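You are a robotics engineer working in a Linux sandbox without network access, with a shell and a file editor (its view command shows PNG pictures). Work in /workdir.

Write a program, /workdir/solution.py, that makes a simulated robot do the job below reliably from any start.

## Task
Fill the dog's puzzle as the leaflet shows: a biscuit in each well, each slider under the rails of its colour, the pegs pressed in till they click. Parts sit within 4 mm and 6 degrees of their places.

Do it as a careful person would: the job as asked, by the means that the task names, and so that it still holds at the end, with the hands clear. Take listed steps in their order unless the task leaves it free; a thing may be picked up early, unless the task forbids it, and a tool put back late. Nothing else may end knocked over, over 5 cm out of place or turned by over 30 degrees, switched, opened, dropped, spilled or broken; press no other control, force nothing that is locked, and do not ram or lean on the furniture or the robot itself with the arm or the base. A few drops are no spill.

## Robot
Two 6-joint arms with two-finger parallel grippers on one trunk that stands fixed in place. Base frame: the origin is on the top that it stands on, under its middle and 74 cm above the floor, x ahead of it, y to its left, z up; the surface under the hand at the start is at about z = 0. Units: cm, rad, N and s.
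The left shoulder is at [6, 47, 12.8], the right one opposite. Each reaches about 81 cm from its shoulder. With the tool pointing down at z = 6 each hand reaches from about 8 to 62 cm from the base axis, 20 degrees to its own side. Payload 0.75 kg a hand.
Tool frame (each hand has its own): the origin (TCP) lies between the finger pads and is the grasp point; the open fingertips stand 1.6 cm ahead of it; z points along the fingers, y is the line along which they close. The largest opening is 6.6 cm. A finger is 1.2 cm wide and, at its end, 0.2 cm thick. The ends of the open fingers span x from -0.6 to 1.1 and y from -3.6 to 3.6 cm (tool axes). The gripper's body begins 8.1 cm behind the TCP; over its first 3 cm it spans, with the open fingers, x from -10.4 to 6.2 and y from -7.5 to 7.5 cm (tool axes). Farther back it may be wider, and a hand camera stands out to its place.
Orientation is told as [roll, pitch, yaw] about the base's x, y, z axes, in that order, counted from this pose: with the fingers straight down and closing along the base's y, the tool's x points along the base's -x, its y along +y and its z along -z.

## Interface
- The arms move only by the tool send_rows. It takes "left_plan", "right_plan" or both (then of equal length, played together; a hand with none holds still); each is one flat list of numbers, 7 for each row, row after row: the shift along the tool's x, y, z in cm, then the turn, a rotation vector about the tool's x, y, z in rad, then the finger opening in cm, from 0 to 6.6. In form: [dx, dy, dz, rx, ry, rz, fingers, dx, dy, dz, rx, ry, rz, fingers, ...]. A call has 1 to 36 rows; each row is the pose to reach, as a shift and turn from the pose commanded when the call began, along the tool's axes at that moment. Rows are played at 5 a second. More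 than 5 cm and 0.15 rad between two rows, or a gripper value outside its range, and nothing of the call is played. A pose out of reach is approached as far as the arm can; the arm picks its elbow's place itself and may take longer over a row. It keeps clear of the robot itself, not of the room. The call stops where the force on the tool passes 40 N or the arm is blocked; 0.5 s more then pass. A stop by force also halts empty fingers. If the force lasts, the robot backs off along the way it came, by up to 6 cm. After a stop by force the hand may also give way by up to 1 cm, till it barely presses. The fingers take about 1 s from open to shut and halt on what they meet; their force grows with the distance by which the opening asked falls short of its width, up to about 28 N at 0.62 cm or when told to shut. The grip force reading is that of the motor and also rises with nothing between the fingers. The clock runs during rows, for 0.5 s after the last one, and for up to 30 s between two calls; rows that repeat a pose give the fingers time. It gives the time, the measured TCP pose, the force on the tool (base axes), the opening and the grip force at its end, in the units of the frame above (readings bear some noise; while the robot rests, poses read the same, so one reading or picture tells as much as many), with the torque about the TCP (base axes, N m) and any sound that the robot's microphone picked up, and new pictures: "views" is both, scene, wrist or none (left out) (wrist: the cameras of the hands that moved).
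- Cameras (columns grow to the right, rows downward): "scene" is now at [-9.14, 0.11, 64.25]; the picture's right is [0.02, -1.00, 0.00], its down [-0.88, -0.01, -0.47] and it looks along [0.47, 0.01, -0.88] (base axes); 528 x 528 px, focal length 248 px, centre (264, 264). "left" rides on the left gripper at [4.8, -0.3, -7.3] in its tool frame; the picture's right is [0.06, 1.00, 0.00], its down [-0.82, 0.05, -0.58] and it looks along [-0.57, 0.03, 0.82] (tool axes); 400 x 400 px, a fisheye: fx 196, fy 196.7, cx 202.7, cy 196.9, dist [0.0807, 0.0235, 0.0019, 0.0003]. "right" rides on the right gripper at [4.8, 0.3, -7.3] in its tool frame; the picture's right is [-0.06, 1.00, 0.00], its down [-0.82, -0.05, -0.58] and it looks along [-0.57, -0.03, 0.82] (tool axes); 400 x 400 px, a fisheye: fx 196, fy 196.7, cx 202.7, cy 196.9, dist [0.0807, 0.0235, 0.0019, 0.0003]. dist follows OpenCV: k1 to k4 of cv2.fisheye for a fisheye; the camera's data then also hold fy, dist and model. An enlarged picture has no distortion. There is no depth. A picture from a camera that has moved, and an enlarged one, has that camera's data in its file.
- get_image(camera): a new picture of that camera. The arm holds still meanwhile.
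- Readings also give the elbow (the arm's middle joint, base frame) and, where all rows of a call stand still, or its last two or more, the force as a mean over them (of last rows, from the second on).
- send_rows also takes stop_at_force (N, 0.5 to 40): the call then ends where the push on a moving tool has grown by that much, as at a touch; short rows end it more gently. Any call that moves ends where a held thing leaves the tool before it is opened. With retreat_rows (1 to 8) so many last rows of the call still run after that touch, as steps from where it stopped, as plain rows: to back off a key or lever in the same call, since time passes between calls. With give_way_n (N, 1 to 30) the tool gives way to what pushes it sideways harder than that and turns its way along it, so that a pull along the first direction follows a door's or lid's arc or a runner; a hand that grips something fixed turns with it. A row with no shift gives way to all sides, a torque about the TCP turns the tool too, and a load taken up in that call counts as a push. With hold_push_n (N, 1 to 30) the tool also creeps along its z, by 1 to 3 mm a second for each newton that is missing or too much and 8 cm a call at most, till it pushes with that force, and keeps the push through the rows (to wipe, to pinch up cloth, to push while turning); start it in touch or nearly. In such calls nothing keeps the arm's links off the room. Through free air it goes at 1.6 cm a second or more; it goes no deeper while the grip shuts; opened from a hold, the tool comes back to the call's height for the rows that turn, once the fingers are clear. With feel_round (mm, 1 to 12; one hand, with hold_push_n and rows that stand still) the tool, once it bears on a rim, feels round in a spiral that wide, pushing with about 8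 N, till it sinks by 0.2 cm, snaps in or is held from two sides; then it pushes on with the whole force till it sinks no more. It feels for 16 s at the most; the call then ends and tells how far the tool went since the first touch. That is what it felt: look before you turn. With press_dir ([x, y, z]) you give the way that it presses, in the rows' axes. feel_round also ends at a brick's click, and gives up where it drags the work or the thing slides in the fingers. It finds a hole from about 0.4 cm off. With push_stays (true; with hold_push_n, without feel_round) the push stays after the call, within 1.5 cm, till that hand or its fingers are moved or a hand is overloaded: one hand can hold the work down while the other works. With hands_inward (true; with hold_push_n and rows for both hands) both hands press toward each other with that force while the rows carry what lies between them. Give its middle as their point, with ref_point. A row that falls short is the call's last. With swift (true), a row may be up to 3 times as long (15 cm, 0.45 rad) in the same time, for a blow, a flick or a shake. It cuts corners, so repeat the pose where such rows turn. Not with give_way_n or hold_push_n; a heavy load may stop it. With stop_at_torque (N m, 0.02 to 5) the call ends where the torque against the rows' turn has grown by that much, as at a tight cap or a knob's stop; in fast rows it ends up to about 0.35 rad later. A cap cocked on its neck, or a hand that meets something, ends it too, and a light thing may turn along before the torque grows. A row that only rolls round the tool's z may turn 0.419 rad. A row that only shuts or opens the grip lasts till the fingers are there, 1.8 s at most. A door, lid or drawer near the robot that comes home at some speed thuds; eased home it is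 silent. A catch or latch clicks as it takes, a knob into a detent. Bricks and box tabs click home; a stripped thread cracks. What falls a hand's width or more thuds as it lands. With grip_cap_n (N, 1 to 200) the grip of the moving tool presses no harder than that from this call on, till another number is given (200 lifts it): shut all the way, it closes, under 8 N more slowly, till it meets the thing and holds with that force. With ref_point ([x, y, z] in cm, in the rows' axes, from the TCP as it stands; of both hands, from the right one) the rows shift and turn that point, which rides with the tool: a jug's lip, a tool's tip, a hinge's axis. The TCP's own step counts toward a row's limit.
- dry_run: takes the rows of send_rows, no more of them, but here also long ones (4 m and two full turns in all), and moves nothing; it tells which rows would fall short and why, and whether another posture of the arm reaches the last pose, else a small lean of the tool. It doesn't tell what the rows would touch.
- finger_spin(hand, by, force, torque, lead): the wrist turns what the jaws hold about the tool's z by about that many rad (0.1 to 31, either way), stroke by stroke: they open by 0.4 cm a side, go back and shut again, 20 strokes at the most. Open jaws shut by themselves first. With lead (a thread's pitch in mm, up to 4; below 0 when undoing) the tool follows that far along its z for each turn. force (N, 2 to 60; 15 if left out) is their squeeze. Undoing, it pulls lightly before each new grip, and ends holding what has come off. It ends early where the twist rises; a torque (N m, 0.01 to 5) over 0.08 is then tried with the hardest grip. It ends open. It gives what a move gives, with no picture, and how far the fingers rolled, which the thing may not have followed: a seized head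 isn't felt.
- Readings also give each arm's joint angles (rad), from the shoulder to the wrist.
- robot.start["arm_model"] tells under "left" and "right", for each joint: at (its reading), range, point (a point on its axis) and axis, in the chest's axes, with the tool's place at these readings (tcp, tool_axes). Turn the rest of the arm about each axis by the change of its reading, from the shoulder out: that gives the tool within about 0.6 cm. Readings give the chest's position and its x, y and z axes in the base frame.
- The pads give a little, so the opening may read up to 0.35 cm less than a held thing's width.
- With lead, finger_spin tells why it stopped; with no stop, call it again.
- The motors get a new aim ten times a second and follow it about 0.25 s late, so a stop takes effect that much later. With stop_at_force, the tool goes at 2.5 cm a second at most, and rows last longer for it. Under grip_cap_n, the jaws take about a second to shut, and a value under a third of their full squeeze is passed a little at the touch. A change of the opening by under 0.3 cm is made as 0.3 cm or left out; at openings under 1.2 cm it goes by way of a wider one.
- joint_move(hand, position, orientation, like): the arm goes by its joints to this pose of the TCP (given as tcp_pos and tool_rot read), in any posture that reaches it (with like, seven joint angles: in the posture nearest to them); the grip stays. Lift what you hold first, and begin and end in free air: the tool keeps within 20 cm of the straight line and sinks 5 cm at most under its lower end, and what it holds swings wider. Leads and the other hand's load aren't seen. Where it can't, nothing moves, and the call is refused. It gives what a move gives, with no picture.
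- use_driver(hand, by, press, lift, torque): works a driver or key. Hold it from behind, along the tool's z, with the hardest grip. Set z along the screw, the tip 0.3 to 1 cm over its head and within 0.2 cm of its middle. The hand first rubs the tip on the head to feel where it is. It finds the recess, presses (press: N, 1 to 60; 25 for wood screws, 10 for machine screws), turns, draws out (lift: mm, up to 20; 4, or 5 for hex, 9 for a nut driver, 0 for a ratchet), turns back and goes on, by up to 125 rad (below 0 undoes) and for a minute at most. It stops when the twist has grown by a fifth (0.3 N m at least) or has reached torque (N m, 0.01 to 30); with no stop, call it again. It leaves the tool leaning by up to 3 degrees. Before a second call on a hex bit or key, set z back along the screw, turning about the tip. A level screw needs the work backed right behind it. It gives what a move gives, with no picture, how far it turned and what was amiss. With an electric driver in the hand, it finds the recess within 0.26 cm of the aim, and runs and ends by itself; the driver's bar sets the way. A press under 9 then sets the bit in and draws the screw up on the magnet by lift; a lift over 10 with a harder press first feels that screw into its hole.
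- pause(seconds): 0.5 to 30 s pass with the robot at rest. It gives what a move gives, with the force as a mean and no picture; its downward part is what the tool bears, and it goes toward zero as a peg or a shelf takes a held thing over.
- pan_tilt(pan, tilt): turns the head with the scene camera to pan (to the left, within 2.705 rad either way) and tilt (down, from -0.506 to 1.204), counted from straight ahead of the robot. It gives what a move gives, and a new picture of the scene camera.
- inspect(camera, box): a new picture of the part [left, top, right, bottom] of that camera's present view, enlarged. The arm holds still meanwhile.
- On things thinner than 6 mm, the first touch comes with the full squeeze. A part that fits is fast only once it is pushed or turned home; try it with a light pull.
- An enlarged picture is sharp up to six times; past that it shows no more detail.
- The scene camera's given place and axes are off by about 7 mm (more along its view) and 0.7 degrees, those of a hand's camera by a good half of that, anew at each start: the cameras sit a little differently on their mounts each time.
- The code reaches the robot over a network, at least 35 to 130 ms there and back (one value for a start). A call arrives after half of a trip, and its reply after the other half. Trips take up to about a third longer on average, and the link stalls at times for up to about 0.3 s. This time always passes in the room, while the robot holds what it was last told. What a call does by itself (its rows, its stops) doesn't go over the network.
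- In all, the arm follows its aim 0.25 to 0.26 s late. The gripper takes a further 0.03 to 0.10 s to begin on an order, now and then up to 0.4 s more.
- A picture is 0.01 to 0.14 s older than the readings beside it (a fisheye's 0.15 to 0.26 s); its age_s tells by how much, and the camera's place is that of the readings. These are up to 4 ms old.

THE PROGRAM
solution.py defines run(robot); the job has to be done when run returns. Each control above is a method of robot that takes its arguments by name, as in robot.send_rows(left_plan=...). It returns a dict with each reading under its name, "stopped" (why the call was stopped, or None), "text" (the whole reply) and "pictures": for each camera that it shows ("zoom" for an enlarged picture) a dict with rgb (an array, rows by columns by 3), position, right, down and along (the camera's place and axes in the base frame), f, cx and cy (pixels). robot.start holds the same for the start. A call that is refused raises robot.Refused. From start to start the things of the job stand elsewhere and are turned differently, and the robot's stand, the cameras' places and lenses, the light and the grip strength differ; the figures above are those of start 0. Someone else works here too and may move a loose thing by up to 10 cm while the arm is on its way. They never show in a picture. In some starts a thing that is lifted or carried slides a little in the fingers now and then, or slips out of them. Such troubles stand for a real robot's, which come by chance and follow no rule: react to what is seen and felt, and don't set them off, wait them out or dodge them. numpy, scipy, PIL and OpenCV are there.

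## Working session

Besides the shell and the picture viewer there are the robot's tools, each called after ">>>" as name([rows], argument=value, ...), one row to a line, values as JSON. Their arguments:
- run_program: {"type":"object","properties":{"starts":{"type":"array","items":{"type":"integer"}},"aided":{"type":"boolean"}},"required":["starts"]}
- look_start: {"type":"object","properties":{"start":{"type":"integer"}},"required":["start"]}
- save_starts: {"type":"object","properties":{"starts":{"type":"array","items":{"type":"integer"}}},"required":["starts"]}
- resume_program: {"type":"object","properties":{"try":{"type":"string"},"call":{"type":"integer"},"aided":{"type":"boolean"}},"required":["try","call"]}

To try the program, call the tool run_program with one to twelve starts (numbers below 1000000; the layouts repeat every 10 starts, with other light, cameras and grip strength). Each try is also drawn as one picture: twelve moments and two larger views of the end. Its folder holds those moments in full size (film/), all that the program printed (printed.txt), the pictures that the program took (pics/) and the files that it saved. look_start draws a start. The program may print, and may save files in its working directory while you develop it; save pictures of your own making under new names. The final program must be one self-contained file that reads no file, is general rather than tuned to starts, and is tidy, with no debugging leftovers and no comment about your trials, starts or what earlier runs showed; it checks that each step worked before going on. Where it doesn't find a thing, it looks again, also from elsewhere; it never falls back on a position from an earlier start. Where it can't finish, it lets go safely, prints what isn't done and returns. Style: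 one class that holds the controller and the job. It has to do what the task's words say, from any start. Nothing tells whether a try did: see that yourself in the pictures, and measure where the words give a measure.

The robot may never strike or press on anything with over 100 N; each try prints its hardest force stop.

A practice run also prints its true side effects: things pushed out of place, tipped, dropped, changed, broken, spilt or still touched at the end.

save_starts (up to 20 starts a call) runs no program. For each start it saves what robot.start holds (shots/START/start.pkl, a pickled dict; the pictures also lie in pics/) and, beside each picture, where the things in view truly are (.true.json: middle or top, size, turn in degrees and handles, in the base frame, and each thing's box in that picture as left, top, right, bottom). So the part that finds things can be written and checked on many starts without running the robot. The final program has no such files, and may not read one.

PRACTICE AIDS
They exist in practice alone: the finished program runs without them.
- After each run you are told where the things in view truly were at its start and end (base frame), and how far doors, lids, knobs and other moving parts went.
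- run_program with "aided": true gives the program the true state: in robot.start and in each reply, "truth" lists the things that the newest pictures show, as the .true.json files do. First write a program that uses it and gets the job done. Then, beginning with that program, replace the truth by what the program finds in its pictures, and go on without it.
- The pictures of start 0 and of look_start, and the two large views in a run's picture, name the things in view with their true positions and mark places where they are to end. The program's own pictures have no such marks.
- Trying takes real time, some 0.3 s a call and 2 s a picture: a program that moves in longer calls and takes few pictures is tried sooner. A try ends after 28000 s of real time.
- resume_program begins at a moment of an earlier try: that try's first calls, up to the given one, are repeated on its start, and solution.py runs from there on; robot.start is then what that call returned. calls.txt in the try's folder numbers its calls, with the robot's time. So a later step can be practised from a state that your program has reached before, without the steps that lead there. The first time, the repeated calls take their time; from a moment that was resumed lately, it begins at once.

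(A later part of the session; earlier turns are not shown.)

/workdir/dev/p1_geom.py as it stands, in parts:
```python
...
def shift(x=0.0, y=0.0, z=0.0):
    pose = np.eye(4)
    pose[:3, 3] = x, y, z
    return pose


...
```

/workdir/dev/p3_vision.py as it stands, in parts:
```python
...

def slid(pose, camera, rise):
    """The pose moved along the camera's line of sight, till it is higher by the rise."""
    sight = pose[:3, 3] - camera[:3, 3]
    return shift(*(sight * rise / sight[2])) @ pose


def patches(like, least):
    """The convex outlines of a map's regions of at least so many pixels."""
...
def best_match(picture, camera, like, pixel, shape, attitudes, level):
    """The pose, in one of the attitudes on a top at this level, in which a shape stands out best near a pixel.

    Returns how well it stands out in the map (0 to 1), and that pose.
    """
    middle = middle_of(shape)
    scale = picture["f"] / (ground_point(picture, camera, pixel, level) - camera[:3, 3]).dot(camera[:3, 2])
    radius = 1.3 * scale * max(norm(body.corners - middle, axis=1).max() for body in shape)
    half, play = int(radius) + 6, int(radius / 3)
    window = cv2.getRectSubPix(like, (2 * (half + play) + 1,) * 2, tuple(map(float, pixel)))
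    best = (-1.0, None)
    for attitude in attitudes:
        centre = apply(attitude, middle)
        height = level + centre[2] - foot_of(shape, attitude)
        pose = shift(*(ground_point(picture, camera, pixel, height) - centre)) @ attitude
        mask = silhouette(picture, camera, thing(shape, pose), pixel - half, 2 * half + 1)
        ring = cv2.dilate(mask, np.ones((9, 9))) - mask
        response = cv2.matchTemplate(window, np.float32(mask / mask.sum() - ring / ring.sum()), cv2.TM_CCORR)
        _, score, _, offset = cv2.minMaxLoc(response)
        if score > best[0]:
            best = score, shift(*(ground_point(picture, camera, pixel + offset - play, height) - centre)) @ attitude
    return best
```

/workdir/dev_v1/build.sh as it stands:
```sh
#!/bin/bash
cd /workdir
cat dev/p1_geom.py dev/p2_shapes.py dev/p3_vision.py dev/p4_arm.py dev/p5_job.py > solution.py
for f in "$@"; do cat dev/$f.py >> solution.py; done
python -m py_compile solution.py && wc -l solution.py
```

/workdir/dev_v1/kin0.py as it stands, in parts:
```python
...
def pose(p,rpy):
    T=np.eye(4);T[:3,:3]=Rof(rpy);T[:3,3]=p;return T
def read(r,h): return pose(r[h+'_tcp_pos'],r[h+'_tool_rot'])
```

```bash
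cd /workdir; sed -n 1,420p dev/p5_job.py
```

```text
# ---------------------------------------------------------------- the controller and the job

STIFFNESS = np.array([200.0, 340.0, 280.0, 30.0, 105.0, 25.0])  # N m per rad
FRICTION_LAGS = np.array([[-3, -33, -11, -3, -4, -4], [3, -4, 0, 3, 3, 4]]) / 1000  # turning back, turning on
FINGERTIPS = (0.35, 0, 1.6)
CLEAR_HEIGHT = 7.2
ROUNDS = 20
GRIPS = {  # the height on the part, its place between the fingers, its width, the fingers' play, their force
    "biscuit": dict(height=0.62, pad=FINGERTIPS, width=1.16, plays=(1.0, 0.45), force=6),
    "slider": dict(height=1.9, pad=(0.3, 0, 0.9), width=2.2, plays=(2.0, 1.0), force=200),
    "peg": dict(height=4.3, pad=(0.3, 0, 1.0), width=2.7, plays=(1.9, 1.0), force=200),
}


class PuzzleFiller:
    """Finds the puzzle and its parts, and puts them together with both arms.

    A step that goes wrong raises RuntimeError; the job then frees the hands, looks anew and tries again.
    """

    def __init__(self, robot):
        self.robot = robot
        self.arms = [
            SimpleNamespace(side=side, sign=sign, chain=chain_of(robot.start, side), opening=6.6, squeeze=200, load=None,
                            lags=FRICTION_LAGS.copy(), flaws=np.zeros(16), doubt=np.eye(16), rest=np.zeros(6),
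                            seen_at=np.zeros(3), mount=None, gains=None, calibrated=False)
            for side, sign in (("left", 1), ("right", -1))]
        self.scene = robot.start["pictures"]["scene"]
        self.scene_camera = camera_pose(self.scene)
        self.board = self.view = None
        self.bays = [SimpleNamespace(x=side * CHANNEL_X, end=end, paint=None) for side, end in BAYS]
        self.parts, self.trays, self.sockets, self.misses = [], [], [], []
        self.note(robot.start)
        for arm in self.arms:
            arm.aim = arm.read

    # ------------------------------------------------------------ moving

    def note(self, reply):
        """Takes over the readings of a reply."""
        self.reply = reply
        for arm in self.arms:
            arm.read = shift(*reply[arm.side + "_tcp_pos"])
            arm.read[:3, :3] = Rotation.from_euler("xyz", reply[arm.side + "_tool_rot"]).as_matrix() @ FINGERS_DOWN[:3, :3]
            arm.joints = reply[arm.side + "_joint angles"]
            angles = np.array(arm.joints)[JOINTS]
            exact = inverse(arm.chain, arm.read, angles)
            arm.angles = angles if exact is None else exact
            arm.width = reply[arm.side + "_opening"]

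    def error(self, arm, angles):
        """How far the tool truly lies from its reading at these angles, as the hand's camera has shown."""
        away = norm(forward(arm.chain, angles)[0][:3, 3] - arm.seen_at)
        return error_terms(arm.chain, angles) @ arm.flaws + arm.rest * np.exp(-(away / 15) ** 2)

    def learn_error(self, arm, tool):
        """Updates the arm's flaws from a true pose of the tool (a Kalman step)."""
        terms, seen = error_terms(arm.chain, arm.angles), gap(tool, arm.read)
        noise = np.diag([0.12] * 3 + [0.008] * 3) ** 2
        gain = arm.doubt @ terms.T @ inv(terms @ arm.doubt @ terms.T + noise)
        arm.flaws = arm.flaws + gain @ (seen - terms @ arm.flaws)
        arm.doubt = arm.doubt - gain @ terms @ arm.doubt + 0.0004 * np.eye(len(arm.flaws))
        arm.rest, arm.seen_at = seen - terms @ arm.flaws, arm.read[:3, 3]

    def tool(self, arm):
        return nudged(arm.read, self.error(arm, arm.angles))

    def angles_for(self, arm, pose, angles):
        """The joint readings at which the tool truly has this pose; None if it is out of easy reach."""
        for _ in range(2):
            angles = inverse(arm.chain, nudged(pose, -self.error(arm, angles)), angles)
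            if angles is None:
                return None
        inside = (angles > arm.chain.limits[:, 0] + 0.05) & (angles < arm.chain.limits[:, 1] - 0.05)
        return angles if inside.all() and angles[2] > 0.35 else None

    def play(self, arm, aims, hold=1):
        """Sends the arm through these commanded poses."""
        path = []
        for start, end in zip([arm.aim, *aims], aims):
            path += between(start, end, 4.0, 0.14)
        path += [path[-1]] * hold
        for first in range(0, len(path), 36):
            poses = path[first:first + 36]
            plan = np.ravel([[*gap(inv(arm.aim) @ pose, np.eye(4)), arm.opening] for pose in poses]).tolist()
            self.note(self.robot.send_rows(**{arm.side + "_plan": plan}, grip_cap_n=arm.squeeze))
            arm.aim = arm.read if self.reply["stopped"] else poses[-1]
            if arm.load and arm.width < 0.5 * min(arm.load.width, 2):
                part, arm.load = arm.load, None
                self.parts.remove(part)
                raise RuntimeError(f"the {part.kind} slipped out of the fingers")
            if self.reply["stopped"]:
                raise RuntimeError(f"the {arm.side} arm was stopped ({self.reply['stopped']})")

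    def lag(self, arm):
        aimed = inverse(arm.chain, arm.aim, arm.angles)
        return np.zeros(6) if aimed is None else (aimed - arm.angles) / lag_scale(arm.chain, arm.angles)

    def drive(self, arm, path, touching=False):
        """Follows a path of joint angles, leading each joint by what its friction takes in that direction."""
        aims, angles, lag, way = [], arm.angles, np.clip(self.lag(arm), *arm.lags), np.zeros(6)
        for ahead in path:
            way = np.where(np.abs(ahead - angles) > 0.0007, np.sign(ahead - angles), way)
            lag = np.where(way == 0, lag, np.where(way > 0, arm.lags[1], arm.lags[0]))
            aims.append(forward(arm.chain, ahead + lag * lag_scale(arm.chain, ahead))[0])
            angles = ahead
        self.play(arm, aims)
        if not touching:
            lag = self.lag(arm)
            for row, moved in enumerate((way < 0, way > 0)):
                arm.lags[row, moved] += 0.6 * np.clip(lag - arm.lags[row], -0.02, 0.02)[moved]
            arm.lags = np.sort(np.clip(arm.lags, FRICTION_LAGS - 0.022, FRICTION_LAGS + 0.022), axis=0)

    def move(self, arm, *goals, stride=2.5, touching=False):
        """Takes the tool along straight lines through these true poses."""
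        path, angles = [], arm.angles
        for start, end in zip([self.tool(arm), *goals], goals):
            for pose in between(start, end, stride, 0.12):
                angles = self.angles_for(arm, pose, angles)
                if angles is None:
                    raise RuntimeError(f"the {arm.side} arm can't reach {pose[:3, 3].round(1)}")
                path.append(angles)
        self.drive(arm, path, touching)

    def settle(self, arm, goal, tolerance):
        """Trims the pose till the fingertips, or what they hold, are this near the goal sideways."""
        point = arm.load.pose[:3, 3] if arm.load else FINGERTIPS
        for attempt in range(7):
            tool = self.tool(arm)
            miss = gap(goal @ shift(*point), tool @ shift(*point))
            if attempt == 6 or (norm(miss[:2]) < tolerance and abs(miss[2]) < 0.2 and norm(miss[3:]) < 0.02):
                return miss
            jacobian = forward(arm.chain, arm.angles)[1]
            jacobian[:3] += np.cross(jacobian[3:].T, tool[:3, :3] @ point).T
            weights = 1 / np.array([0.02, 0.02, 0.08, 0.008, 0.008, 0.005])
            reluctance = np.diag(1 / np.array([0.006, 0.003, 0.006, 0.015, 0.015, 0.03]))
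            if norm(miss[:3]) > 0.4:
                reluctance /= 10
            rows, wanted = np.r_[jacobian * weights[:, None], reluctance], np.r_[miss * weights, np.zeros(6)]
            self.drive(arm, [arm.angles + np.linalg.lstsq(rows, wanted, rcond=None)[0]])

    def press(self, arm, force):
        """Pushes straight down with about this force."""
        torques = forward(arm.chain, arm.angles)[1][2] * -force / 100
        ease = arm.lags.mean(0) * [1, 0, 1, 1, 1, 1]
        self.play(arm, between(arm.aim, forward(arm.chain, arm.angles + ease + torques / STIFFNESS)[0], 0.4, 0.1), hold=2)

    def lowest(self, arm, tool):
        """The height of the lowest point of the hand and its load, with the tool in this pose."""
        heights = [apply(tool, FINGERTIPS)[2], foot_of([HAND_BODY], tool)]
        return min(heights + [foot_of(arm.load.shape, tool @ arm.load.pose)] if arm.load else heights)

    def raised(self, arm, tool, height=CLEAR_HEIGHT):
        return shift(z=max(0.0, height - self.lowest(arm, tool))) @ tool

    def travel(self, arm, *goals):
        """Goes over the top of everything on the table, by way of the first poses, and down to the last."""
        self.move(arm, *(self.raised(arm, pose) for pose in (self.tool(arm), *goals)), goals[-1])

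    def grip(self, arm, opening, squeeze=None):
        arm.opening, arm.squeeze = opening, squeeze or arm.squeeze
        self.play(arm, [arm.aim], hold=2)

    def outward(self, arm, place):
        """The direction from the shoulder to a place: the yaw in which the hand is at ease there."""
        return azimuth(place[:2] - arm.chain.points[0, :2])

    def tilt_for(self, arm, place, yaw):
        """The least lean of the hand with which it reaches over this place with a well bent elbow."""
        for tilt in np.radians(np.arange(0, 36, 5)):
            angles = self.angles_for(arm, hand_pose((*place[:2], 9), yaw, tilt), arm.angles)
            if angles is not None and angles[2] > 0.85:
                break
        return tilt

    def over(self, arm, place, height):
        """An easy pose of the tool at this height over a place."""
        yaw = self.outward(arm, place)
        return hand_pose((*place[:2], height), yaw, self.tilt_for(arm, place, yaw))

    def park(self, arm):
        """Takes the arm out of the scene camera's view, to a commanded pose that is known exactly."""
        home = hand_pose((22, 42 * arm.sign, 22), 0.6 * arm.sign)
        if norm(gap(arm.aim, home)) < 1e-6:
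            return
        tool = self.raised(arm, self.tool(arm), CLEAR_HEIGHT + 2)
        self.move(arm, tool, self.over(arm, tool[:3, 3], max(tool[2, 3], 12)), home, stride=3.5, touching=True)
        turns = Rotation.from_matrix((home @ FINGERS_DOWN)[:3, :3]).as_euler("xyz")
        self.note(self.robot.joint_move(hand=arm.side, position=home[:3, 3].tolist(), orientation=turns.tolist(), like=arm.joints))
        arm.aim = home

    # ------------------------------------------------------------ what is known of the table

    def on_board(self, place):
        return (np.abs(apply(inv(self.board.pose), (*place[:2], 0))[:2]) < HALF_BOARD).all()

    def level_at(self, place):
        """The height of the top at a place: the puzzle, a tray or the table."""
        if self.on_board(place):
            return CHANNEL_FLOOR
        spot = tuple(map(float, place[:2]))
        return TRAY_TOP if any(cv2.pointPolygonTest(tray, spot, False) > 0 for tray in self.trays) else 0.0

    def room_for(self, item, but):
        """How far a thing would be from all that stands on the table, but for one part."""
        others = [other for other in self.parts + self.sockets
                  if other is not but and norm(other.pose[:3, 3] - item.pose[:3, 3]) < 20]
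        return min(room_between(item, other) for other in [self.bare_board(), *others])

    def bare_board(self):
        return thing([body for body in self.board.shape if body.paint != BLACK], self.board.pose)

    def seat(self, bay, y, z, sign=1):
        """The pose of a part in a bay, this far from the middle and at this height, for the hand of this sign."""
        return self.board.pose @ flat(bay.x, bay.end * y, z, -sign * np.pi / 2)

    def misfit(self, part, bay):
        """How far a part lies from its place in a bay: along the channel, across it, upward, and in yaw."""
        pose = inv(self.seat(bay, *PLACES[part.kind])) @ part.pose
        return np.r_[pose[:3, 3], 0.0 if part.kind == "peg" else wrap(yaw_of(pose), np.pi)]

    def is_home(self, part, bay):
        misfit = self.misfit(part, bay)
        deep = misfit[2] < (0.3 if part.kind == "peg" and not part.clicked else 0.5)
        return norm(misfit[:2]) < 0.33 and deep and abs(misfit[3]) < 0.08 and part.pose[2, 2] > 0.98

    def open_bays(self, kind):
        return [bay for bay in self.bays if not any(part.bay is bay and part.kind == kind for part in self.parts)]

    def bay_for(self, part):
        """The open bay in which a part lies already, else the first one that takes it."""
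        bays = [bay for bay in self.open_bays(part.kind) if part.kind != "slider" or part.paint == bay.paint]
        return next((bay for bay in bays if norm(self.misfit(part, bay)[:2]) < 1.5), bays[0])

    # ------------------------------------------------------------ searching pictures

    def overview(self, ahead):
        """A band across the table, this far ahead, pieced together from three enlarged scene pictures."""
        rows, columns = self.scene["rgb"].shape[:2]
        side = columns // 3
        middle = project(self.scene, apply(inv(self.scene_camera), (ahead, 0, 0)))[1]
        top = int(np.clip(middle - side / 2, 0, rows - side))
        tiles = [self.robot.inspect(camera="scene", box=[k * side, top, (k + 1) * side, top + side])["pictures"]["zoom"]
                 for k in range(3)]
        picture = dict(tiles[0], rgb=np.hstack([tile["rgb"] for tile in tiles]))
        return develop(picture, table_gains(picture))

    def find_board(self, picture):
        """Finds the puzzle and its rails' colours, if it can; its known size also corrects the camera's pose."""
        camera, maps = self.scene_camera, picture["maps"]
        slack = [(2, 2, 0, 0, 0, 0.1)]
        if self.board:
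            seated = [thing(part.shape, inv(camera) @ part.pose) for part in self.parts if part.bay]
            found = fit(picture, camera, [0] * 6, [self.board], slack, seated, (4, 2.5))
            if found.share[0] > 0.4:
                self.board.pose = found.poses[0]
                return True
        like = maps[[WOOD, *COLOURS]].sum(0)
        wood = peaks(like, 181, 0.2)
        if not len(wood):
            return False
        pose = best_match(picture, camera, like, wood[0], board_shape([]), yaws(turn(z=-np.pi / 2), np.pi, 60), 0)[1]
        paints = []
        for bay in self.bays:
            rails = [[(bay.x + x, bay.end * y, RAIL_TOP) for x in (-2.5, 2.5) for y in np.linspace(1.5, 5.5, 9)]]
            pixels = project(picture, apply(inv(camera) @ pose, rails))
            paints.append(max(COLOURS, key=lambda paint: sample(maps[paint], pixels).sum()))
        board = thing(board_shape(paints), pose)
        found = fit(picture, camera, [0] * 6 if self.board else [0.7, 0.7, 1, 0.012, 0.012, 0.012], [board], slack)
        if len(set(paints)) < 4 or found.share[0] < 0.35:
            return False
        self.scene_camera, self.board = found.camera, thing(board.shape, found.poses[0])
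        for bay, paint in zip(self.bays, paints):
            bay.paint = paint
        return True

    def likeness(self, picture, camera, paint):
        """The map of a paint, with the rails and the seated parts that bear it greyed out."""
        like = picture["maps"][paint].copy()
        for item in [self.board, *(part for part in self.parts if part.bay)]:
            for body in (body for body in item.shape if body.paint == paint):
                pixels = project(picture, apply(inv(camera) @ item.pose, body.corners))
                cv2.fillConvexPoly(like, cv2.convexHull(np.int32(pixels * 16)), 0.3, shift=4)
        return like

    def on_table(self, picture, camera, place):
        """Whether a place lies within reach on the table, and not on the leaflet or the floor behind it."""
        if self.level_at(place) > 0:
            return True
        side = int(12 * picture["f"] / camera[2, 3])
        pixel = tuple(map(float, project(picture, apply(inv(camera), place))))
        shares = [cv2.getRectSubPix(layer, (side, side), pixel).mean() for layer in picture["maps"]]
        bare = shares[TABLE] + shares[BAKE] + shares[TRAY] + shares[WOOD]
        return -6 < place[0] < 52 and abs(place[1]) < 52 and bare > 0.35 and shares[WHITE] < 0.35

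    def find_parts(self, picture, camera, paint):
        """Adds the likeliest parts of one paint in a picture, as many as aren't known yet."""
        kind, shape, like = KINDS[paint], SHAPES[paint], self.likeness(picture, camera, paint)
        missing = (1 if kind == "slider" else len(self.bays)) - sum(part.paint == paint for part in self.parts)
        width = int((2.7 if kind == "slider" else 1.65) * picture["f"] / camera[2, 3]) | 1
        matches = []
        for pixel in peaks(like, width, 0.2)[:120 if missing else 0]:
            if (camera[:3, :3] @ rays_of(picture, pixel))[2] > -0.45:
                continue
            place = ground_point(picture, camera, pixel, 2.0)
            if self.on_table(picture, camera, place):
                score, pose = best_match(picture, camera, like, pixel, shape, sum(ATTITUDES[kind], []), self.level_at(place))
                matches.append((score * 0.75 ** sum(norm((place - miss)[:2]) < 2.5 for miss in self.misses), pose))
        for score, pose in sorted(matches, key=lambda match: -match[0]):
            part = thing(shape, pose, kind=kind, paint=paint, bay=None, clicked=False, score=score)
            alike = [other for other in self.parts if other.paint == paint]
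            if missing and score > 0.3 and all(norm((centre_of(part) - centre_of(other))[:2]) > 1.9 for other in alike):
                part.pose = fit(picture, camera, [0] * 6, [part], [(0.4, 0.4, 0, 0, 0, 0.15)], reaches=(4, 2.5)).poses[0]
                self.parts.append(part)
                missing -= 1

    def shows(self, picture, camera, part):
        """Whether a part's paint shows where its top should be."""
        top = apply(part.pose, (0, 0, 2 * middle_of(part.shape)[2]))
        pixel = tuple(map(float, project(picture, apply(inv(camera), top))))
        return cv2.getRectSubPix(picture["maps"][part.paint], (21, 21), pixel).mean() > 0.15

    def survey(self, kind):
        """Parks the arms, finds the puzzle and the loose parts anew, and checks the seated parts of this kind."""
        for arm in self.arms:
            self.park(arm)
        for ahead in (23, 33, 13):
            picture = self.overview(ahead)
            if self.find_board(picture):
                break
        else:
            raise RuntimeError("the puzzle isn't to be seen")
        camera = self.scene_camera
        self.trays = [np.float32([ground_point(picture, camera, pixel, TRAY_TOP)[:2] for pixel in patch[:, 0]])
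                      for patch in patches(picture["maps"][TRAY], 12000)]
        seated = [part for part in self.parts if part.bay]
        for part in seated:
            part.pose = self.seat(part.bay, *PLACES[part.kind])
        self.parts = [part for part in seated if part.kind != kind or self.shows(picture, camera, part)]
        for paint in KINDS:
            self.find_parts(picture, camera, paint)
        self.sockets = self.sockets or [thing(SOCKET, part.pose) for part in self.parts if part.kind == "peg"]

    def search(self, kind):
        """Looks for a missing part with the hands' cameras, from several places over the table."""
        self.misses = []
        for arm in self.arms:
            self.ready(arm)
            for x, y in ((12, 12), (14, 30), (32, 32), (34, 8)):
                self.travel(arm, self.over(arm, np.array([x, y * arm.sign]), 17))
                self.look(arm)
                for paint in (paint for paint in KINDS if KINDS[paint] == kind):
                    self.find_parts(self.view.picture, self.view.camera, paint)
                if self.loose(kind):
                    return
        raise LookupError(f"no loose {kind} is to be seen")

    def loose(self, kind):
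        return [part for part in self.parts if part.kind == kind and not part.bay]

    # ------------------------------------------------------------ measuring with the hands' cameras

    def photo(self, arm):
        return self.robot.get_image(camera=arm.side)["pictures"][arm.side]

    def find_mount(self, arm):
        """Measures where the camera sits on the hand, from the outline of the open fingers."""
        self.grip(arm, 6.6)
        for x, y in ((30, 40), (8, 22), (36, 14)):
            self.travel(arm, self.over(arm, np.array([x, y * arm.sign]), 20))
            picture = self.photo(arm)
            arm.gains = table_gains(picture)
            tool = inv(camera_pose(picture)) @ arm.read
            found = fit(develop(picture, arm.gains), np.eye(4), [0] * 6, [thing(finger_shape(6.6), tool)],
                        [[0.4] * 3 + [0.007] * 3], [thing(palm_shape(6.6), tool)], (20, 12, 6, 3, 3))
            if found.share[0] > 0.6:
                return inv(found.poses[0])
        raise RuntimeError(f"the {arm.side} camera doesn't show the fingers")

    def ready(self, arm):
        """Parks the other arm; learns this one's camera and flaws from two views of the puzzle, if they are unknown."""
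        for other in self.arms:
            if other is not arm:
                self.park(other)
        if not arm.calibrated:
            arm.mount = self.find_mount(arm)
            arm.flaws, arm.doubt, arm.rest = np.zeros(16), np.eye(16), np.zeros(6)
            for y, z, tilt in ((14, 16, 0.1), (6, 10, 0.3)):
                place = apply(self.board.pose, (0, y * arm.sign, z))
                self.travel(arm, hand_pose(place, self.heading(arm), tilt))
                if self.look(arm) < 0.4:
                    raise RuntimeError(f"the {arm.side} camera doesn't show the puzzle")
            arm.calibrated = True

    def look(self, arm, target=None):
        """Measures the tool's true pose from the things in view, then the poses of its load and of the target.

        Returns the share of the puzzle's outline that was found.
        """
        picture = develop(self.photo(arm), arm.gains)
        to_tool, camera = inv(arm.mount), self.tool(arm) @ arm.mount
        parts = [part for part in self.parts if part is not arm.load and part is not target
                 and norm(part.pose[:3, 3] - camera[:3, 3]) < 26]
        riders = [thing(finger_shape(arm.width - 0.1) + palm_shape(arm.width - 0.1), to_tool)]
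        if arm.load:
            self.view = SimpleNamespace(picture=picture, camera=arm.mount, blinds=riders + self.blinds(camera, parts))
            self.measure(arm.load, [arm.load.pose], (0.4, 0.05, 0.4, 0.04, 0.2, 0.08))
            riders.append(thing(arm.load.shape, to_tool @ arm.load.pose))
        terms = error_terms(arm.chain, arm.angles)
        slack = np.sqrt(np.diag(terms @ arm.doubt @ terms.T)) + ([0.2] * 3 + [0.008] * 3)
        if slack[3:].max() > 0.03:
            camera = aim(picture, camera, [self.board, *parts], riders, 0.15)
        screens = riders + ([thing(target.shape, inv(camera) @ target.pose)] if target else [])
        slacks = [(0.05, 0.05, 0.02, 0, 0, 0.005)] + [(0.15, 0.15, 0.05, 0, 0, 0.02)] * len(parts)
        found = fit(picture, camera, slack, [self.board, *parts], slacks, screens, (12, 6, 3, 2.5))
        self.last_look = picture, found, [self.board, *parts], riders
        if found.share @ found.expected > 0.4 * found.expected.sum() > 10:
            self.learn_error(arm, found.camera @ to_tool)
```

```bash
cd /workdir; sed -n '421,$p' dev/p5_job.py; cat dev/devrun.py dev/load.py
```

```text
            for item, pose, share in zip([self.board, *parts], found.poses, found.share):
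                item.pose = pose if share > 0.4 else item.pose
        camera = self.tool(arm) @ arm.mount
        self.view = SimpleNamespace(picture=picture, camera=camera, blinds=riders + self.blinds(camera, parts))
        if target:
            self.measure(target, [target.pose], (0.6, 0.6, 0.3, 0.04, 0.04, 0.15))
        return found.share[0]

    def blinds(self, camera, parts):
        """What may hide a part, posed in the camera's axes."""
        return [thing(item.shape, inv(camera) @ item.pose) for item in (self.bare_board(), *parts)]

    def measure(self, part, guesses, slack):
        """Fits a part to the last view from each of the guesses, and keeps the best fit if it is any good."""
        view = self.view
        fits = [fit(view.picture, view.camera, [0] * 6, [thing(part.shape, guess)], [slack], view.blinds, (12, 6, 3, 2.5))
                for guess in guesses]
        best = max(fits, key=lambda found: found.expected[0] * (found.share[0] - 0.35))
        part.share = best.share[0]
        if part.share > 0.35:
            part.pose = best.poses[0]

    def locate(self, arm, part):
        """Measures from above how a loose part lies; if not as thought, every way that it can rest is tried."""
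        arm.opening, place = 6.6, centre_of(part)
        self.travel(arm, self.over(arm, place, 10))
        self.look(arm, part)
        if part.share < 0.75:
            picture, camera = self.view.picture, self.view.camera
            like = self.likeness(picture, camera, part.paint)
            pixel = project(picture, apply(inv(camera), place))
            spots = sorted(peaks(like, 31, 0.2), key=lambda spot: norm(spot - pixel))[:1]
            guesses = [best_match(picture, camera, like, spot, part.shape, attitudes, level)[1]
                       for spot in [pixel.round().astype(int), *spots] if norm(spot - pixel) < 45
                       for attitudes in ATTITUDES[part.kind] for level in (0.4, 2.0, 3.2)]
            self.measure(part, [part.pose, *guesses], (0.6, 0.6, 0.6, 0.2, 0.2, 0.2))
        if part.share < 0.5:
            self.misses.append(place)
            raise RuntimeError(f"the {part.kind} isn't where it was seen")

    # ------------------------------------------------------------ handling parts

    def heading(self, arm):
        """The yaw in which this hand works along the puzzle's channels."""
        return yaw_of(self.board.pose) - arm.sign * np.pi / 2

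    def plan_grasp(self, arm, part, tilt):
        """The grip that takes a part as it lies and keeps clear of its neighbours; hold is the tool in its frame."""
        grip = SimpleNamespace(**GRIPS[part.kind])
        easy, tilts = self.outward(arm, part.pose[:3, 3]), (tilt, tilt + 0.2, tilt + 0.4)
        headings = azimuth(part.pose[:3, 0]) + np.array([0, np.pi])
        if is_toppled(part) and part.kind != "biscuit":
            headings, tilts = [azimuth(part.pose[:3, 2])], (-0.35, -0.25, -0.45)
            if part.kind == "slider":
                grip.height, grip.width = 0.3, 5.96 if abs(part.pose[2, 0]) < abs(part.pose[2, 1]) else 4.58
        elif part.kind == "peg":
            headings = easy + np.array([0, 0.8, -0.8, 1.57])
        point = apply(part.pose, (0, 0, grip.height))
        if self.on_board(point):
            point[2] = max(point[2], WELL_FLOOR + 0.85)
        options = []
        for yaw, lean, roll, play in product(headings, tilts, (0, 0.17, -0.17, 0.35, -0.35), grip.plays):
            bother = 0.3 * abs(wrap(yaw - easy)) + 2 * abs(lean - tilts[0]) + 2 * abs(roll) + 0.2 * (play < grip.plays[0])
            options.append((bother, hand_pose(point, yaw, lean) @ turn(x=roll) @ shift(*-np.array(grip.pad)), play))
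        least = np.inf
        for bother, tool, play in sorted(options, key=lambda option: option[0]):
            opening = min(grip.width + play, 6.6)
            if bother < least and self.angles_for(arm, shift(z=2) @ tool, arm.angles) is not None:
                room = self.room_for(thing(finger_shape(opening) + [HAND_BODY], tool), part)
                cost = bother + 8 * max(0.0, 0.25 - room)
                if cost < least:
                    least, grip.hold, grip.opening = cost, inv(part.pose) @ tool, opening
        if least == np.inf:
            raise RuntimeError(f"the {arm.side} arm can't take the {part.kind} as it lies")
        return grip

    def pick(self, arm, part, tilt):
        """Shuts the fingers on a part, with the hand leaning by about this tilt."""
        grip = self.plan_grasp(arm, part, tilt)
        arm.opening = grip.opening
        self.travel(arm, shift(z=2) @ part.pose @ grip.hold)
        self.look(arm, part)
        if part.share < 0.35:
            raise RuntimeError(f"the {part.kind} isn't where it was")
        grasp = part.pose @ grip.hold
        self.settle(arm, shift(z=1.7) @ grasp, 0.18)
        self.move(arm, grasp, stride=0.8)
        self.settle(arm, grasp, 0.15)
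        self.grip(arm, 0.0, grip.force)
        if not -0.5 < arm.width - grip.width < 0.3:
            raise RuntimeError(f"the fingers didn't get the {part.kind}")
        pose = inv(self.tool(arm)) @ part.pose
        spin = azimuth(pose[1, :2]) - np.pi / 2
        pose = pose @ turn(z=spin if part.kind == "peg" else np.pi * round(spin / np.pi))
        across = pose[:3, np.abs(pose[1, :3]).argmax()]
        point = apply(pose, (0, 0, grip.height))
        squared = shift(point[0], 0, point[2]) @ turn(*np.cross(across * np.sign(across[1]), (0, 1, 0))) @ shift(*-point)
        arm.load, part.pose, part.width = part, squared @ pose, grip.width

    def lift(self, arm):
        self.move(arm, shift(z=1.6) @ self.tool(arm), stride=0.5, touching=True)

    def load_pose(self, arm):
        return self.tool(arm) @ arm.load.pose

    def holding(self, arm, bay, y, z):
        """The tool's pose that has its load in a bay, this far from the middle and at this height."""
        return self.seat(bay, y, z, arm.sign) @ inv(arm.load.pose)

    def let_go(self, arm):
        """Opens the fingers a little and draws them back."""
        part = arm.load
        part.pose, arm.load = self.load_pose(arm), None
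        self.grip(arm, min(part.width + GRIPS[part.kind]["plays"][1], 6.6))
        self.move(arm, self.tool(arm) @ shift(z=-4.5), stride=0.8)

    def put_down(self, arm):
        """Sets the load on a free spot of the table, upright or so nearly that it falls upright."""
        part = arm.load
        tool = self.raised(arm, self.tool(arm))
        self.travel(arm, self.over(arm, tool[:3, 3], tool[2, 3] + 3))
        self.look(arm)
        up = part.pose[:3, 2]
        lean = np.clip(np.arctan2(-up[0], -up[2]), -0.4, 1.2 if part.kind == "peg" else 0.85)
        attitude = hand_pose((0, 0, 0), -0.3 * arm.sign, lean)
        if abs(up[1]) > 0.7:
            attitude = turn(y=-0.75) @ hand_pose((0, 0, 0), -arm.sign * np.pi / 2)
        attitude = shift(z=-foot_of(part.shape, attitude @ part.pose)) @ attitude
        goals = [shift(x, y * arm.sign) @ attitude for x in (8, 4, 0) for y in (22, 17, 27) if not self.level_at((x + 5, y * arm.sign))]
        goal = max(goals, key=lambda goal: min(3.0, self.room_for(thing(part.shape, goal @ part.pose), part),
                                               self.room_for(thing([HAND_BODY], goal), part)))
        self.travel(arm, self.over(arm, goal[:3, 3], 15), shift(z=2) @ goal)
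        self.look(arm)
        self.settle(arm, shift(z=1) @ goal, 0.5)
        self.move(arm, shift(z=-0.2) @ goal, stride=0.4, touching=True)
        self.let_go(arm)

    def line_up(self, arm, bay, y, z):
        """Carries the load to this height over its place, and corrects till the camera shows it there."""
        self.travel(arm, self.raised(arm, self.holding(arm, bay, y, z)))
        for _ in range(5):
            if self.look(arm) < 0.35 or arm.load.share < 0.35:
                raise RuntimeError(f"the {arm.load.kind} or the puzzle isn't where it should be")
            goal = self.holding(arm, bay, y, z)
            miss = gap(goal @ arm.load.pose, self.load_pose(arm))
            near = norm(miss[:2]) < 0.25 and abs(miss[2]) < 0.4 and norm(miss[3:]) < 0.06
            if not near:
                self.move(arm, goal, stride=0.8)
            self.settle(arm, goal, 0.08 if near else 0.15)
            if near:
                return

    def insert(self, arm, bay, y, rim):
        """Lowers the load into the opening in a rim of this height, feeling round if it bears on that rim."""
        for _ in range(3):
            self.line_up(arm, bay, y, rim + 0.6)
            goal = self.holding(arm, bay, y, rim - 0.76)
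            self.move(arm, goal, stride=0.3, touching=True)
            if self.load_pose(arm)[2, 3] > rim - 0.3:
                circle = [nudged(goal, np.array([0.2 * np.cos(a), 0.2 * np.sin(a), 0, 0, 0, 0.03 * np.sin(2 * a)]))
                          for a in np.linspace(0, 2 * np.pi, 9)]
                self.move(arm, *circle, goal, stride=0.3, touching=True)
            if self.load_pose(arm)[2, 3] < rim - 0.3:
                return
            self.lift(arm)
        raise RuntimeError(f"the {arm.load.kind} doesn't go in")

    # ------------------------------------------------------------ the job

    def place_biscuit(self, arm, bay):
        self.lift(arm)
        self.line_up(arm, bay, WELL_Y, RAIL_TOP + 0.3)
        self.move(arm, self.holding(arm, bay, WELL_Y, WELL_FLOOR + 0.55), stride=0.6)

    def place_slider(self, arm, bay):
        """Sets the slider into the channel, unless it is under the rails already, and slides it to the stop."""
        def distance():
            return bay.end * (inv(self.board.pose) @ self.load_pose(arm))[1, 3]

        offset = (inv(self.seat(bay, WELL_Y, CHANNEL_FLOOR)) @ self.load_pose(arm))[:3, 3]
        if not (distance() < 9.3 and abs(offset[1]) < 0.4 and offset[2] < 0.45):
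            self.lift(arm)
            self.insert(arm, bay, ENTRY_Y, RIDGE_TOP)
        level = self.load_pose(arm)[2, 3] - 0.15
        for y in (8.6, 6.6, 4.6, WELL_Y - 0.3):
            if y < distance():
                self.move(arm, self.holding(arm, bay, y, level), stride=0.5, touching=True)
            if distance() > max(y, WELL_Y) + 0.55:
                self.move(arm, self.holding(arm, bay, ENTRY_Y, level), stride=0.5, touching=True)
                raise RuntimeError("the slider jams at the rails")

    def place_peg(self, arm, bay):
        """Sets the peg into its hole, unless it stands there already, and presses ever harder till it clicks."""
        offset = (inv(self.seat(bay, HOLE_Y, CHANNEL_FLOOR)) @ self.load_pose(arm))[:3, 3]
        if not (norm(offset[:2]) < 0.5 and offset[2] < -0.4):
            self.lift(arm)
            self.insert(arm, bay, HOLE_Y, CHANNEL_FLOOR)
        for force in (8, 14, 19, 24, 28, 32):
            self.press(arm, force)
            arm.load.clicked = any(sound in self.reply.get("heard", "") for sound in ("snap", "click"))
            if arm.load.clicked:
                break
        self.press(arm, 0)

    def advance(self, kind):
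        """Brings the nearest loose part of this kind to its place, with the arm on its side."""
        if not self.loose(kind):
            self.search(kind)
        part = min(self.loose(kind), key=lambda part: norm(centre_of(part) - self.board.pose[:3, 3]))
        arm = self.arms[0 if apply(inv(self.board.pose), centre_of(part))[1] > 0 else 1]
        self.ready(arm)
        self.locate(arm, part)
        if is_toppled(part):
            self.pick(arm, part, 0.0)
            self.lift(arm)
            self.put_down(arm)
            self.locate(arm, part)
            if is_toppled(part):
                raise RuntimeError(f"the {kind} fell over again")
        bay = self.bay_for(part)
        if not self.is_home(part, bay):
            farthest = self.seat(bay, {"biscuit": WELL_Y, "slider": ENTRY_Y, "peg": HOLE_Y}[kind], 0)[:3, 3]
            self.pick(arm, part, self.tilt_for(arm, farthest, self.heading(arm)))
            {"biscuit": self.place_biscuit, "slider": self.place_slider, "peg": self.place_peg}[kind](arm, bay)
            self.let_go(arm)
            if kind == "biscuit":
                part.pose = self.seat(bay, *PLACES[kind])
            self.look(arm, part)
            if part.share < 0.4 or not self.is_home(part, bay):
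                raise RuntimeError(f"the {kind} doesn't sit right")
        part.bay = bay

    def free_hands(self):
        """Lets go of any load: where it is if it rests there, else on a free spot of the table."""
        for arm in self.arms:
            try:
                if arm.load and self.lowest(arm, self.tool(arm)) > RIDGE_TOP:
                    self.put_down(arm)
                elif arm.load:
                    self.let_go(arm)
                elif arm.opening == 0:
                    self.grip(arm, min(arm.width + 0.5, 6.6))
            except (RuntimeError, self.robot.Refused) as trouble:
                print("While letting go:", trouble)

    def run(self):
        steps, searches = list(PLACES), 0
        for _ in range(ROUNDS):
            try:
                self.survey(steps[0])
                if not self.open_bays(steps[0]):
                    steps.pop(0)
                if not steps:
                    print("The puzzle is filled.")
                    return
                while self.open_bays(steps[0]):
                    self.advance(steps[0])
            except (RuntimeError, LookupError, ValueError, self.robot.Refused) as trouble:
                print("Trying again:", trouble)
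                self.free_hands()
                searches += isinstance(trouble, LookupError)
                if searches == 2:
                    break
        for kind in steps:
            print(f"Not done: {len(self.open_bays(kind))} of the {kind}s.")
        try:
            for arm in self.arms:
                self.park(arm)
        except (RuntimeError, self.robot.Refused) as trouble:
            print("The arms aren't parked:", trouble)


def run(robot):
    PuzzleFiller(robot).run()


import pickle, traceback, time, os, sys
np.set_printoptions(precision=2, suppress=True, linewidth=220)
LOG = open('log.txt', 'w', buffering=1)
def say(*a): print(*a, file=LOG)
_print = print
def print(*a):
    _print(*a); say('PRINT', *a)
    e = sys.exc_info()[1]
    if e is not None and type(e) is not RuntimeError: say(traceback.format_exc())
class Spy:
    def __init__(s, robot): s.r = robot; s.start = robot.start; s.Refused = robot.Refused; s.n = 0; s.truth = robot.start.get('truth'); s.t = 0; s.calls = []; s.pics = 0
    def __getattr__(s, name):
        def call(**k):
            r = getattr(s.r, name)(**k); s.n += 1; s.t = r.get('t', s.t); s.pics += len(r.get('pictures') or {})
            if r.get('pictures') and r.get('truth'): s.truth = r['truth']
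            extra = {a: b for a, b in r.items() if not a.startswith(('left', 'right', 'chest', 'head')) and a not in ('t', 'text', 'pictures', 'truth', 'taken') and b}
            if extra: say(f'  #{s.n} t={s.t} {name}', extra)
            s.calls.append((name, k, {a: b for a, b in r.items() if a not in ('pictures', 'truth')}))
            return r
        return call
class Dev(PuzzleFiller):
    k = 0
    def F(s, arm): return np.array(s.reply.get(arm.side + "_mean force", s.reply[arm.side + "_wrist_force"]))
    def rel(s, pose):
        p = inv(s.board.pose) @ pose
        return f'{p[:3,3]} yaw {np.degrees(wrap(yaw_of(p)-np.pi/2,np.pi)):.1f} lean {np.degrees(p[:2,2]).round(1)}' + ('' if p[2, 2] > .7 else f' TOPPLED {p[:3,2]}')
    def true_rel(s, part, pose):
        T = s.robot.truth or []
        bd = [t for t in T if 'dog' in t['name']]
        if bd: s.tb = flat(*bd[0]['centre'][:2], 0, wrap(np.radians(bd[0]['yaw'] + 90), np.pi))
        c = [t for t in T if part.kind in t['name'] and 'board' not in t['name']]
        if not c or not hasattr(s, 'tb'): return ''
        want = apply(inv(s.board.pose), apply(pose, middle_of(part.shape)))
        t = min(c, key=lambda t: norm(apply(inv(s.tb), t['centre']) - want)); p = apply(inv(s.tb), t['centre'])
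        return f" | est-true {want-p} z {t['foot_top_z']} tyaw {np.degrees(wrap(np.radians(t['yaw'])-yaw_of(s.tb)-np.pi/2,np.pi)):.0f} tilt {t['tilt']}"
    def photo(s, arm):
        s.raw = super().photo(arm); return s.raw
    def state(s, **more): return pickle.dumps(dict({k: v for k, v in vars(s).items() if k in 'arms board parts bays scene_camera trays sockets misses'.split()}, **more))
    def draw(s, items, camera, riders, name):
        picture = s.view.picture
        rim = outline(picture, camera, items, riding(camera, riders[:1]))
        im = cv2.resize((255 * (picture['colours'].clip(0, 255) / 255.) ** .7).astype('uint8'), None, fx=1.5, fy=1.5, interpolation=cv2.INTER_CUBIC)
        if len(rim.pixel):
            e, pl = find_edges(picture, rim, 2.5)
            for (u, v), ok in zip(rim.pixel, pl > .25): cv2.circle(im, (int(((u + .5) * 1.5 - .5) * 16), int(((v + .5) * 1.5 - .5) * 16)), 10, (0, 255, 0) if ok else (255, 0, 255), -1, cv2.LINE_AA, 4)
        cv2.imwrite(name, im[..., ::-1])
    def look(s, arm, target=None, **kw):
        before = s.tool(arm); state = s.state(arm=arm, target=target)
        out = super().look(arm, target, **kw); s.k += 1
        picture, found, near, riders = s.last_look; g = gap(s.tool(arm), before)
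        msg = f'look {s.k} #{s.robot.n} {arm.side} corr {g[:3]} {np.degrees(g[3:]).round(1)} all {found.share@found.expected/max(1,found.expected.sum()):.2f}/{found.expected.sum():.0f} brd {out:.2f}'
        items = [s.bare_board()] + near[1:] if target and target.kind == 'biscuit' else list(near)
        if arm.load:
            w = s.tool(arm) @ arm.load.pose; p = arm.load.pose; items.append(thing(arm.load.shape, w))
            msg += f' | load {arm.load.share:.2f} w={arm.width} hand {p[:3,3]} {np.degrees(np.arctan2(-p[0,2],-p[2,2])):.1f} at {s.rel(w)}' + s.true_rel(arm.load, w)
        if target: msg += f' | {target.kind} {target.share:.2f} at {s.rel(target.pose)}' + s.true_rel(target, target.pose); items.append(target)
        say(msg); s.draw(items, s.view.camera, riders, f'look{s.k:03d}.jpg')
        with open(f'look{s.k:03d}.pkl', 'wb') as f: pickle.dump(dict(raw=s.raw, state=state, truth=s.robot.truth), f)
        return out
    def measure(s, part, guesses, *a):
        super().measure(part, guesses, *a)
        if len(guesses) > 3:
            say(f'  identify {part.kind} {part.share:.2f} at {s.rel(part.pose)}' + s.true_rel(part, part.pose)); s.draw([part], s.view.camera, s.view.blinds, f'look{s.k:03d}b.jpg')
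    def overview(s, *a):
        p = super().overview(*a); s.k += 1; cv2.imwrite(f'view{s.k:03d}.jpg', p['rgb'][..., ::-1])
        with open(f'view{s.k:03d}.pkl', 'wb') as f: pickle.dump(dict(raw={a: b for a, b in p.items() if a not in ('maps', 'colours')}, state=s.state(), truth=s.robot.truth), f)
        return p
    def survey(s, *a):
        super().survey(*a); say(f'survey {s.k} #{s.robot.n} board', s.board.pose[:2, 3], round(np.degrees(yaw_of(s.board.pose)), 1), 'seated', sum(bool(p.bay) for p in s.parts), ' | '.join(f"{p.kind[0]}{p.paint if p.paint<4 else ''} {p.score:.2f} {apply(inv(s.board.pose),p.pose[:3,3]).round(1)}{'' if p.pose[2,2]>.9 else ' lying'}" for p in s.parts if not p.bay))
    def settle(s, arm, goal, tolerance):
        n = s.robot.n; m = super().settle(arm, goal, tolerance)
        if s.robot.n > n: say(f'  settle {s.robot.n-n} left {m[:3]} {np.degrees(m[3:]).round(1)}')
        return m
    def move(s, arm, *goals, **kw):
        super().move(arm, *goals, **kw); m = gap(s.tool(arm), goals[-1])
        say(f'  move #{s.robot.n} {arm.side[0]} {"T" if kw.get("touching") else ""} to {apply(inv(s.board.pose), goals[-1][:3,3]) if s.board else ""} off {m[:3]} {np.degrees(m[3:]).round(1)} F {s.F(arm).round(0)} lag {(s.lag(arm)*1000).round(0)}' + (f' load {apply(inv(s.board.pose), s.load_pose(arm)[:3,3])} w {arm.width}' if arm.load else ''))
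    def grip(s, arm, *a):
        super().grip(arm, *a); say(f'  grip {np.round(a,2)} -> {arm.width} {s.reply[arm.side+"_gripper_force"]}')
    def press(s, arm, force, *a):
        out = super().press(arm, force, *a); say(f'  press {force} -> {s.rel(s.tool(arm) @ (arm.load.pose if arm.load else np.eye(4)))} F {s.F(arm).round(1)} w {arm.width}'); return out
    def plan_grasp(s, arm, part, tilt):
        g = super().plan_grasp(arm, part, tilt); t = part.pose @ g.hold
        say(f'== pick {part.kind} t={s.robot.t} #{s.robot.n} tilt {tilt:.2f} z-axis {t[:3,2]} y-axis {t[:3,1]} open {g.opening:.2f} room {s.room_for(thing(finger_shape(g.opening) + [HAND_BODY], t), part):.2f}'); return g
    def put_down(s, arm): say('== put down'); super().put_down(arm)
def run(robot):
    spy = Spy(robot); t0 = time.time()
    try: Dev(spy).run()
    except Exception: say(traceback.format_exc()); _print(traceback.format_exc()[-300:])
    say('end', spy.n, 'calls', spy.pics, 'pictures', spy.t, 's; real', round(time.time() - t0), 'cpu', round(time.process_time()))
    pickle.dump(spy.calls, open('calls.pkl', 'wb'))
import sys,json,pickle,time,glob; sys.path.insert(0,'dev')
for f in 'p1_geom p2_shapes p3_vision p4_arm p5_job'.split(): exec(compile(open(f'dev/{f}.py').read(),f'dev/{f}.py','exec'))
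from viz import *
np.set_printoptions(precision=2,suppress=True,linewidth=200)
NS=SimpleNamespace
PAL=np.array([(255,0,0),(255,255,0),(0,0,255),(0,255,0),(140,70,20),(70,90,120),(255,160,200),(255,255,255),(0,0,0),(170,170,120)],float)
def classes(pic): return np.einsum('khw,kc->hwc',pic['maps'],PAL).clip(0,255).astype('uint8')
```

```bash
cd /workdir; python - <<'E'
import re
p='dev/p3_vision.py'; s=open(p).read()
s=s.replace('''        _, score, _, offset = cv2.minMaxLoc(response)
        if score > best[0]:''','''        _, score, _, offset = cv2.minMaxLoc(response * (1 if attitude[2, 2] > 0.7 else 0.85))
        if score > best[0]:''')
s=s.replace('''    Returns how well it stands out in the map (0 to 1), and that pose.''','''    Returns how well it stands out in the map (0 to 1, less for a toppled shape), and that pose.''')
s=s.replace('''def slid(pose, camera, rise):
    """The pose moved along the camera's line of sight, till it is higher by the rise."""
    sight = pose[:3, 3] - camera[:3, 3]
    return shift(*(sight * rise / sight[2])) @ pose


''','')
open(p,'w').write(s)
p='dev/p5_job.py'; s=open(p).read()
s=s.replace('''(21, 21), pixel).mean() > 0.15''','''(21, 21), pixel).mean() > (0.06 if part.kind == "biscuit" else 0.55)''')
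open(p,'w').write(s)
E
grep -n "slid(" dev/p*.py; cat /tmp/a4.py; dev/build.sh devrun; python /tmp/a4.py 2>&1 | tail -40
```

```text
exec(open('dev/load.py').read())
start=pickle.load(open('shots/0/start.pkl','rb'))
s=PuzzleFiller(NS(start=start,Refused=KeyError)); s.park=lambda arm:None
for k in (1,24,79):
    d=pickle.load(open(f'runs/010_start0/view{k:03d}.pkl','rb')); s.overview=lambda a: develop(d['raw'],table_gains(d['raw']))
    t=time.time(); s.survey('peg'); print(k,round(time.time()-t,1),s.board.pose[:2,3],len(s.trays),' | '.join(f"{p.kind[0]}{p.paint} {p.score:.2f} {apply(inv(s.board.pose),p.pose[:3,3]).round(1)}{'' if p.pose[2,2]>.9 else ' lying'}" for p in s.parts))
    if k==1:
        for p in s.parts:
            arm=s.arms[p.kind!='slider']; t=time.time(); g=s.plan_grasp(arm,p,0.1); T=p.pose@g.hold; print(p.kind,T[:3,2],T[:3,1],g.opening,round(s.room_for(thing(finger_shape(g.opening) + [HAND_BODY], T), p),2),round(time.time()-t,2))
    pic=s.overview(0)
    for kind,paints in (('biscuit',[BAKE]*4),('slider',[b.paint for b in s.bays]),('peg',[WHITE]*4)):
        out=[]
        for b,paint in zip(s.bays,paints):
            top=apply(s.seat(b,*PLACES[kind]),(0,0,2*middle_of(SHAPES[paint])[2])); px=tuple(map(float,project(pic,apply(inv(s.scene_camera),top))))
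            out.append(cv2.getRectSubPix(pic['maps'][paint],(21,21),px).mean())
        print('   ',kind,np.array(out))
1379 solution.py
1 1.8 [20.58 -0.93] 2 b6 0.53 [ -3.6 -23.7   0.9] | b6 0.53 [ -2.7 -18.9   0.9] | b6 0.51 [ -4.4 -28.5   0.9] | b6 0.51 [ -5.3 -33.3   0.9] | s0 0.90 [ 2.1 22.7  0.9] | s1 0.84 [ 3.  32.2  0.9] | s2 0.84 [10.9 21.7  0.9] | s3 0.87 [11.9 31.2  0.9] | p7 0.78 [  3.  -31.3   0.9] | p7 0.77 [  4.4 -23.5   0.9] | p7 0.71 [  9.4 -32.5   0.9] | p7 0.65 [ 10.8 -24.6   0.9]
biscuit [ 0.1  -0.02 -1.  ] [0.16 0.99 0.  ] 2.16 1.85 0.03
biscuit [ 0.1  0.  -1. ] [-0.02  1.    0.  ] 2.16 1.85 0.02
biscuit [ 0.1  0.  -1. ] [-0.01  1.    0.  ] 2.16 1.87 0.03
biscuit [ 0.1  -0.02 -1.  ] [0.16 0.99 0.  ] 2.16 1.87 0.03
slider [ 0.  -0.1 -1. ] [1.   0.04 0.  ] 4.2 3.25 0.02
slider [ 0.  -0.1 -1. ] [1.   0.01 0.  ] 4.2 3.28 0.02
slider [-0.  -0.1 -1. ] [ 1.   -0.02  0.  ] 4.2 3.25 0.02
slider [-0.  -0.1 -1. ] [ 1. -0.  0.] 4.2 3.28 0.02
peg [ 0.08  0.06 -1.  ] [-0.59  0.81  0.  ] 4.6 2.31 0.03
peg [ 0.07  0.07 -1.  ] [-0.73  0.68  0.  ] 4.6 1.92 0.03
peg [ 0.09  0.05 -1.  ] [-0.47  0.88  0.  ] 4.6 2.31 0.03
peg [ 0.08  0.06 -1.  ] [-0.63  0.78  0.  ] 4.6 2.31 0.03
    biscuit [0.02 0.01 0.02 0.  ]
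    slider [0.32 0.08 0.21 0.13]
    peg [0. 0. 0. 0.]
24 1.0 [20.58 -0.93] 2 s0 0.90 [ 1.9 22.7  0.9] | s1 0.83 [ 3.  32.2  0.9] | s2 0.84 [10.8 21.7  0.9] | s3 0.86 [12.  31.2  0.9] | p7 0.78 [  3.  -31.3   0.9] | p7 0.77 [  4.4 -23.5   0.9] | p7 0.70 [  9.4 -32.5   0.9] | p7 0.66 [ 10.8 -24.6   0.9]
    biscuit [0.17 0.21 0.21 0.19]
    slider [0.33 0.08 0.23 0.13]
    peg [0. 0. 0. 0.]
79 1.0 [20.58 -0.98] 2 s0 0.57 [3.5 3.6 2.4] | s1 0.53 [ 3.6 -3.6  2.4] | s2 0.59 [-4.5  3.6  2.4] | s3 0.58 [-2.9 -3.6  2.4] | p7 0.77 [-4.8  7.6  2.4] | p7 0.73 [3.  7.6 2.4] | p7 0.72 [-4.7 -7.4  2.4] | p7 0.64 [ 3.  -7.3  2.4]
    biscuit [0.   0.   0.01 0.  ]
    slider [0.96 0.97 0.92 0.96]
    peg [0.85 0.93 0.83 0.92]
```

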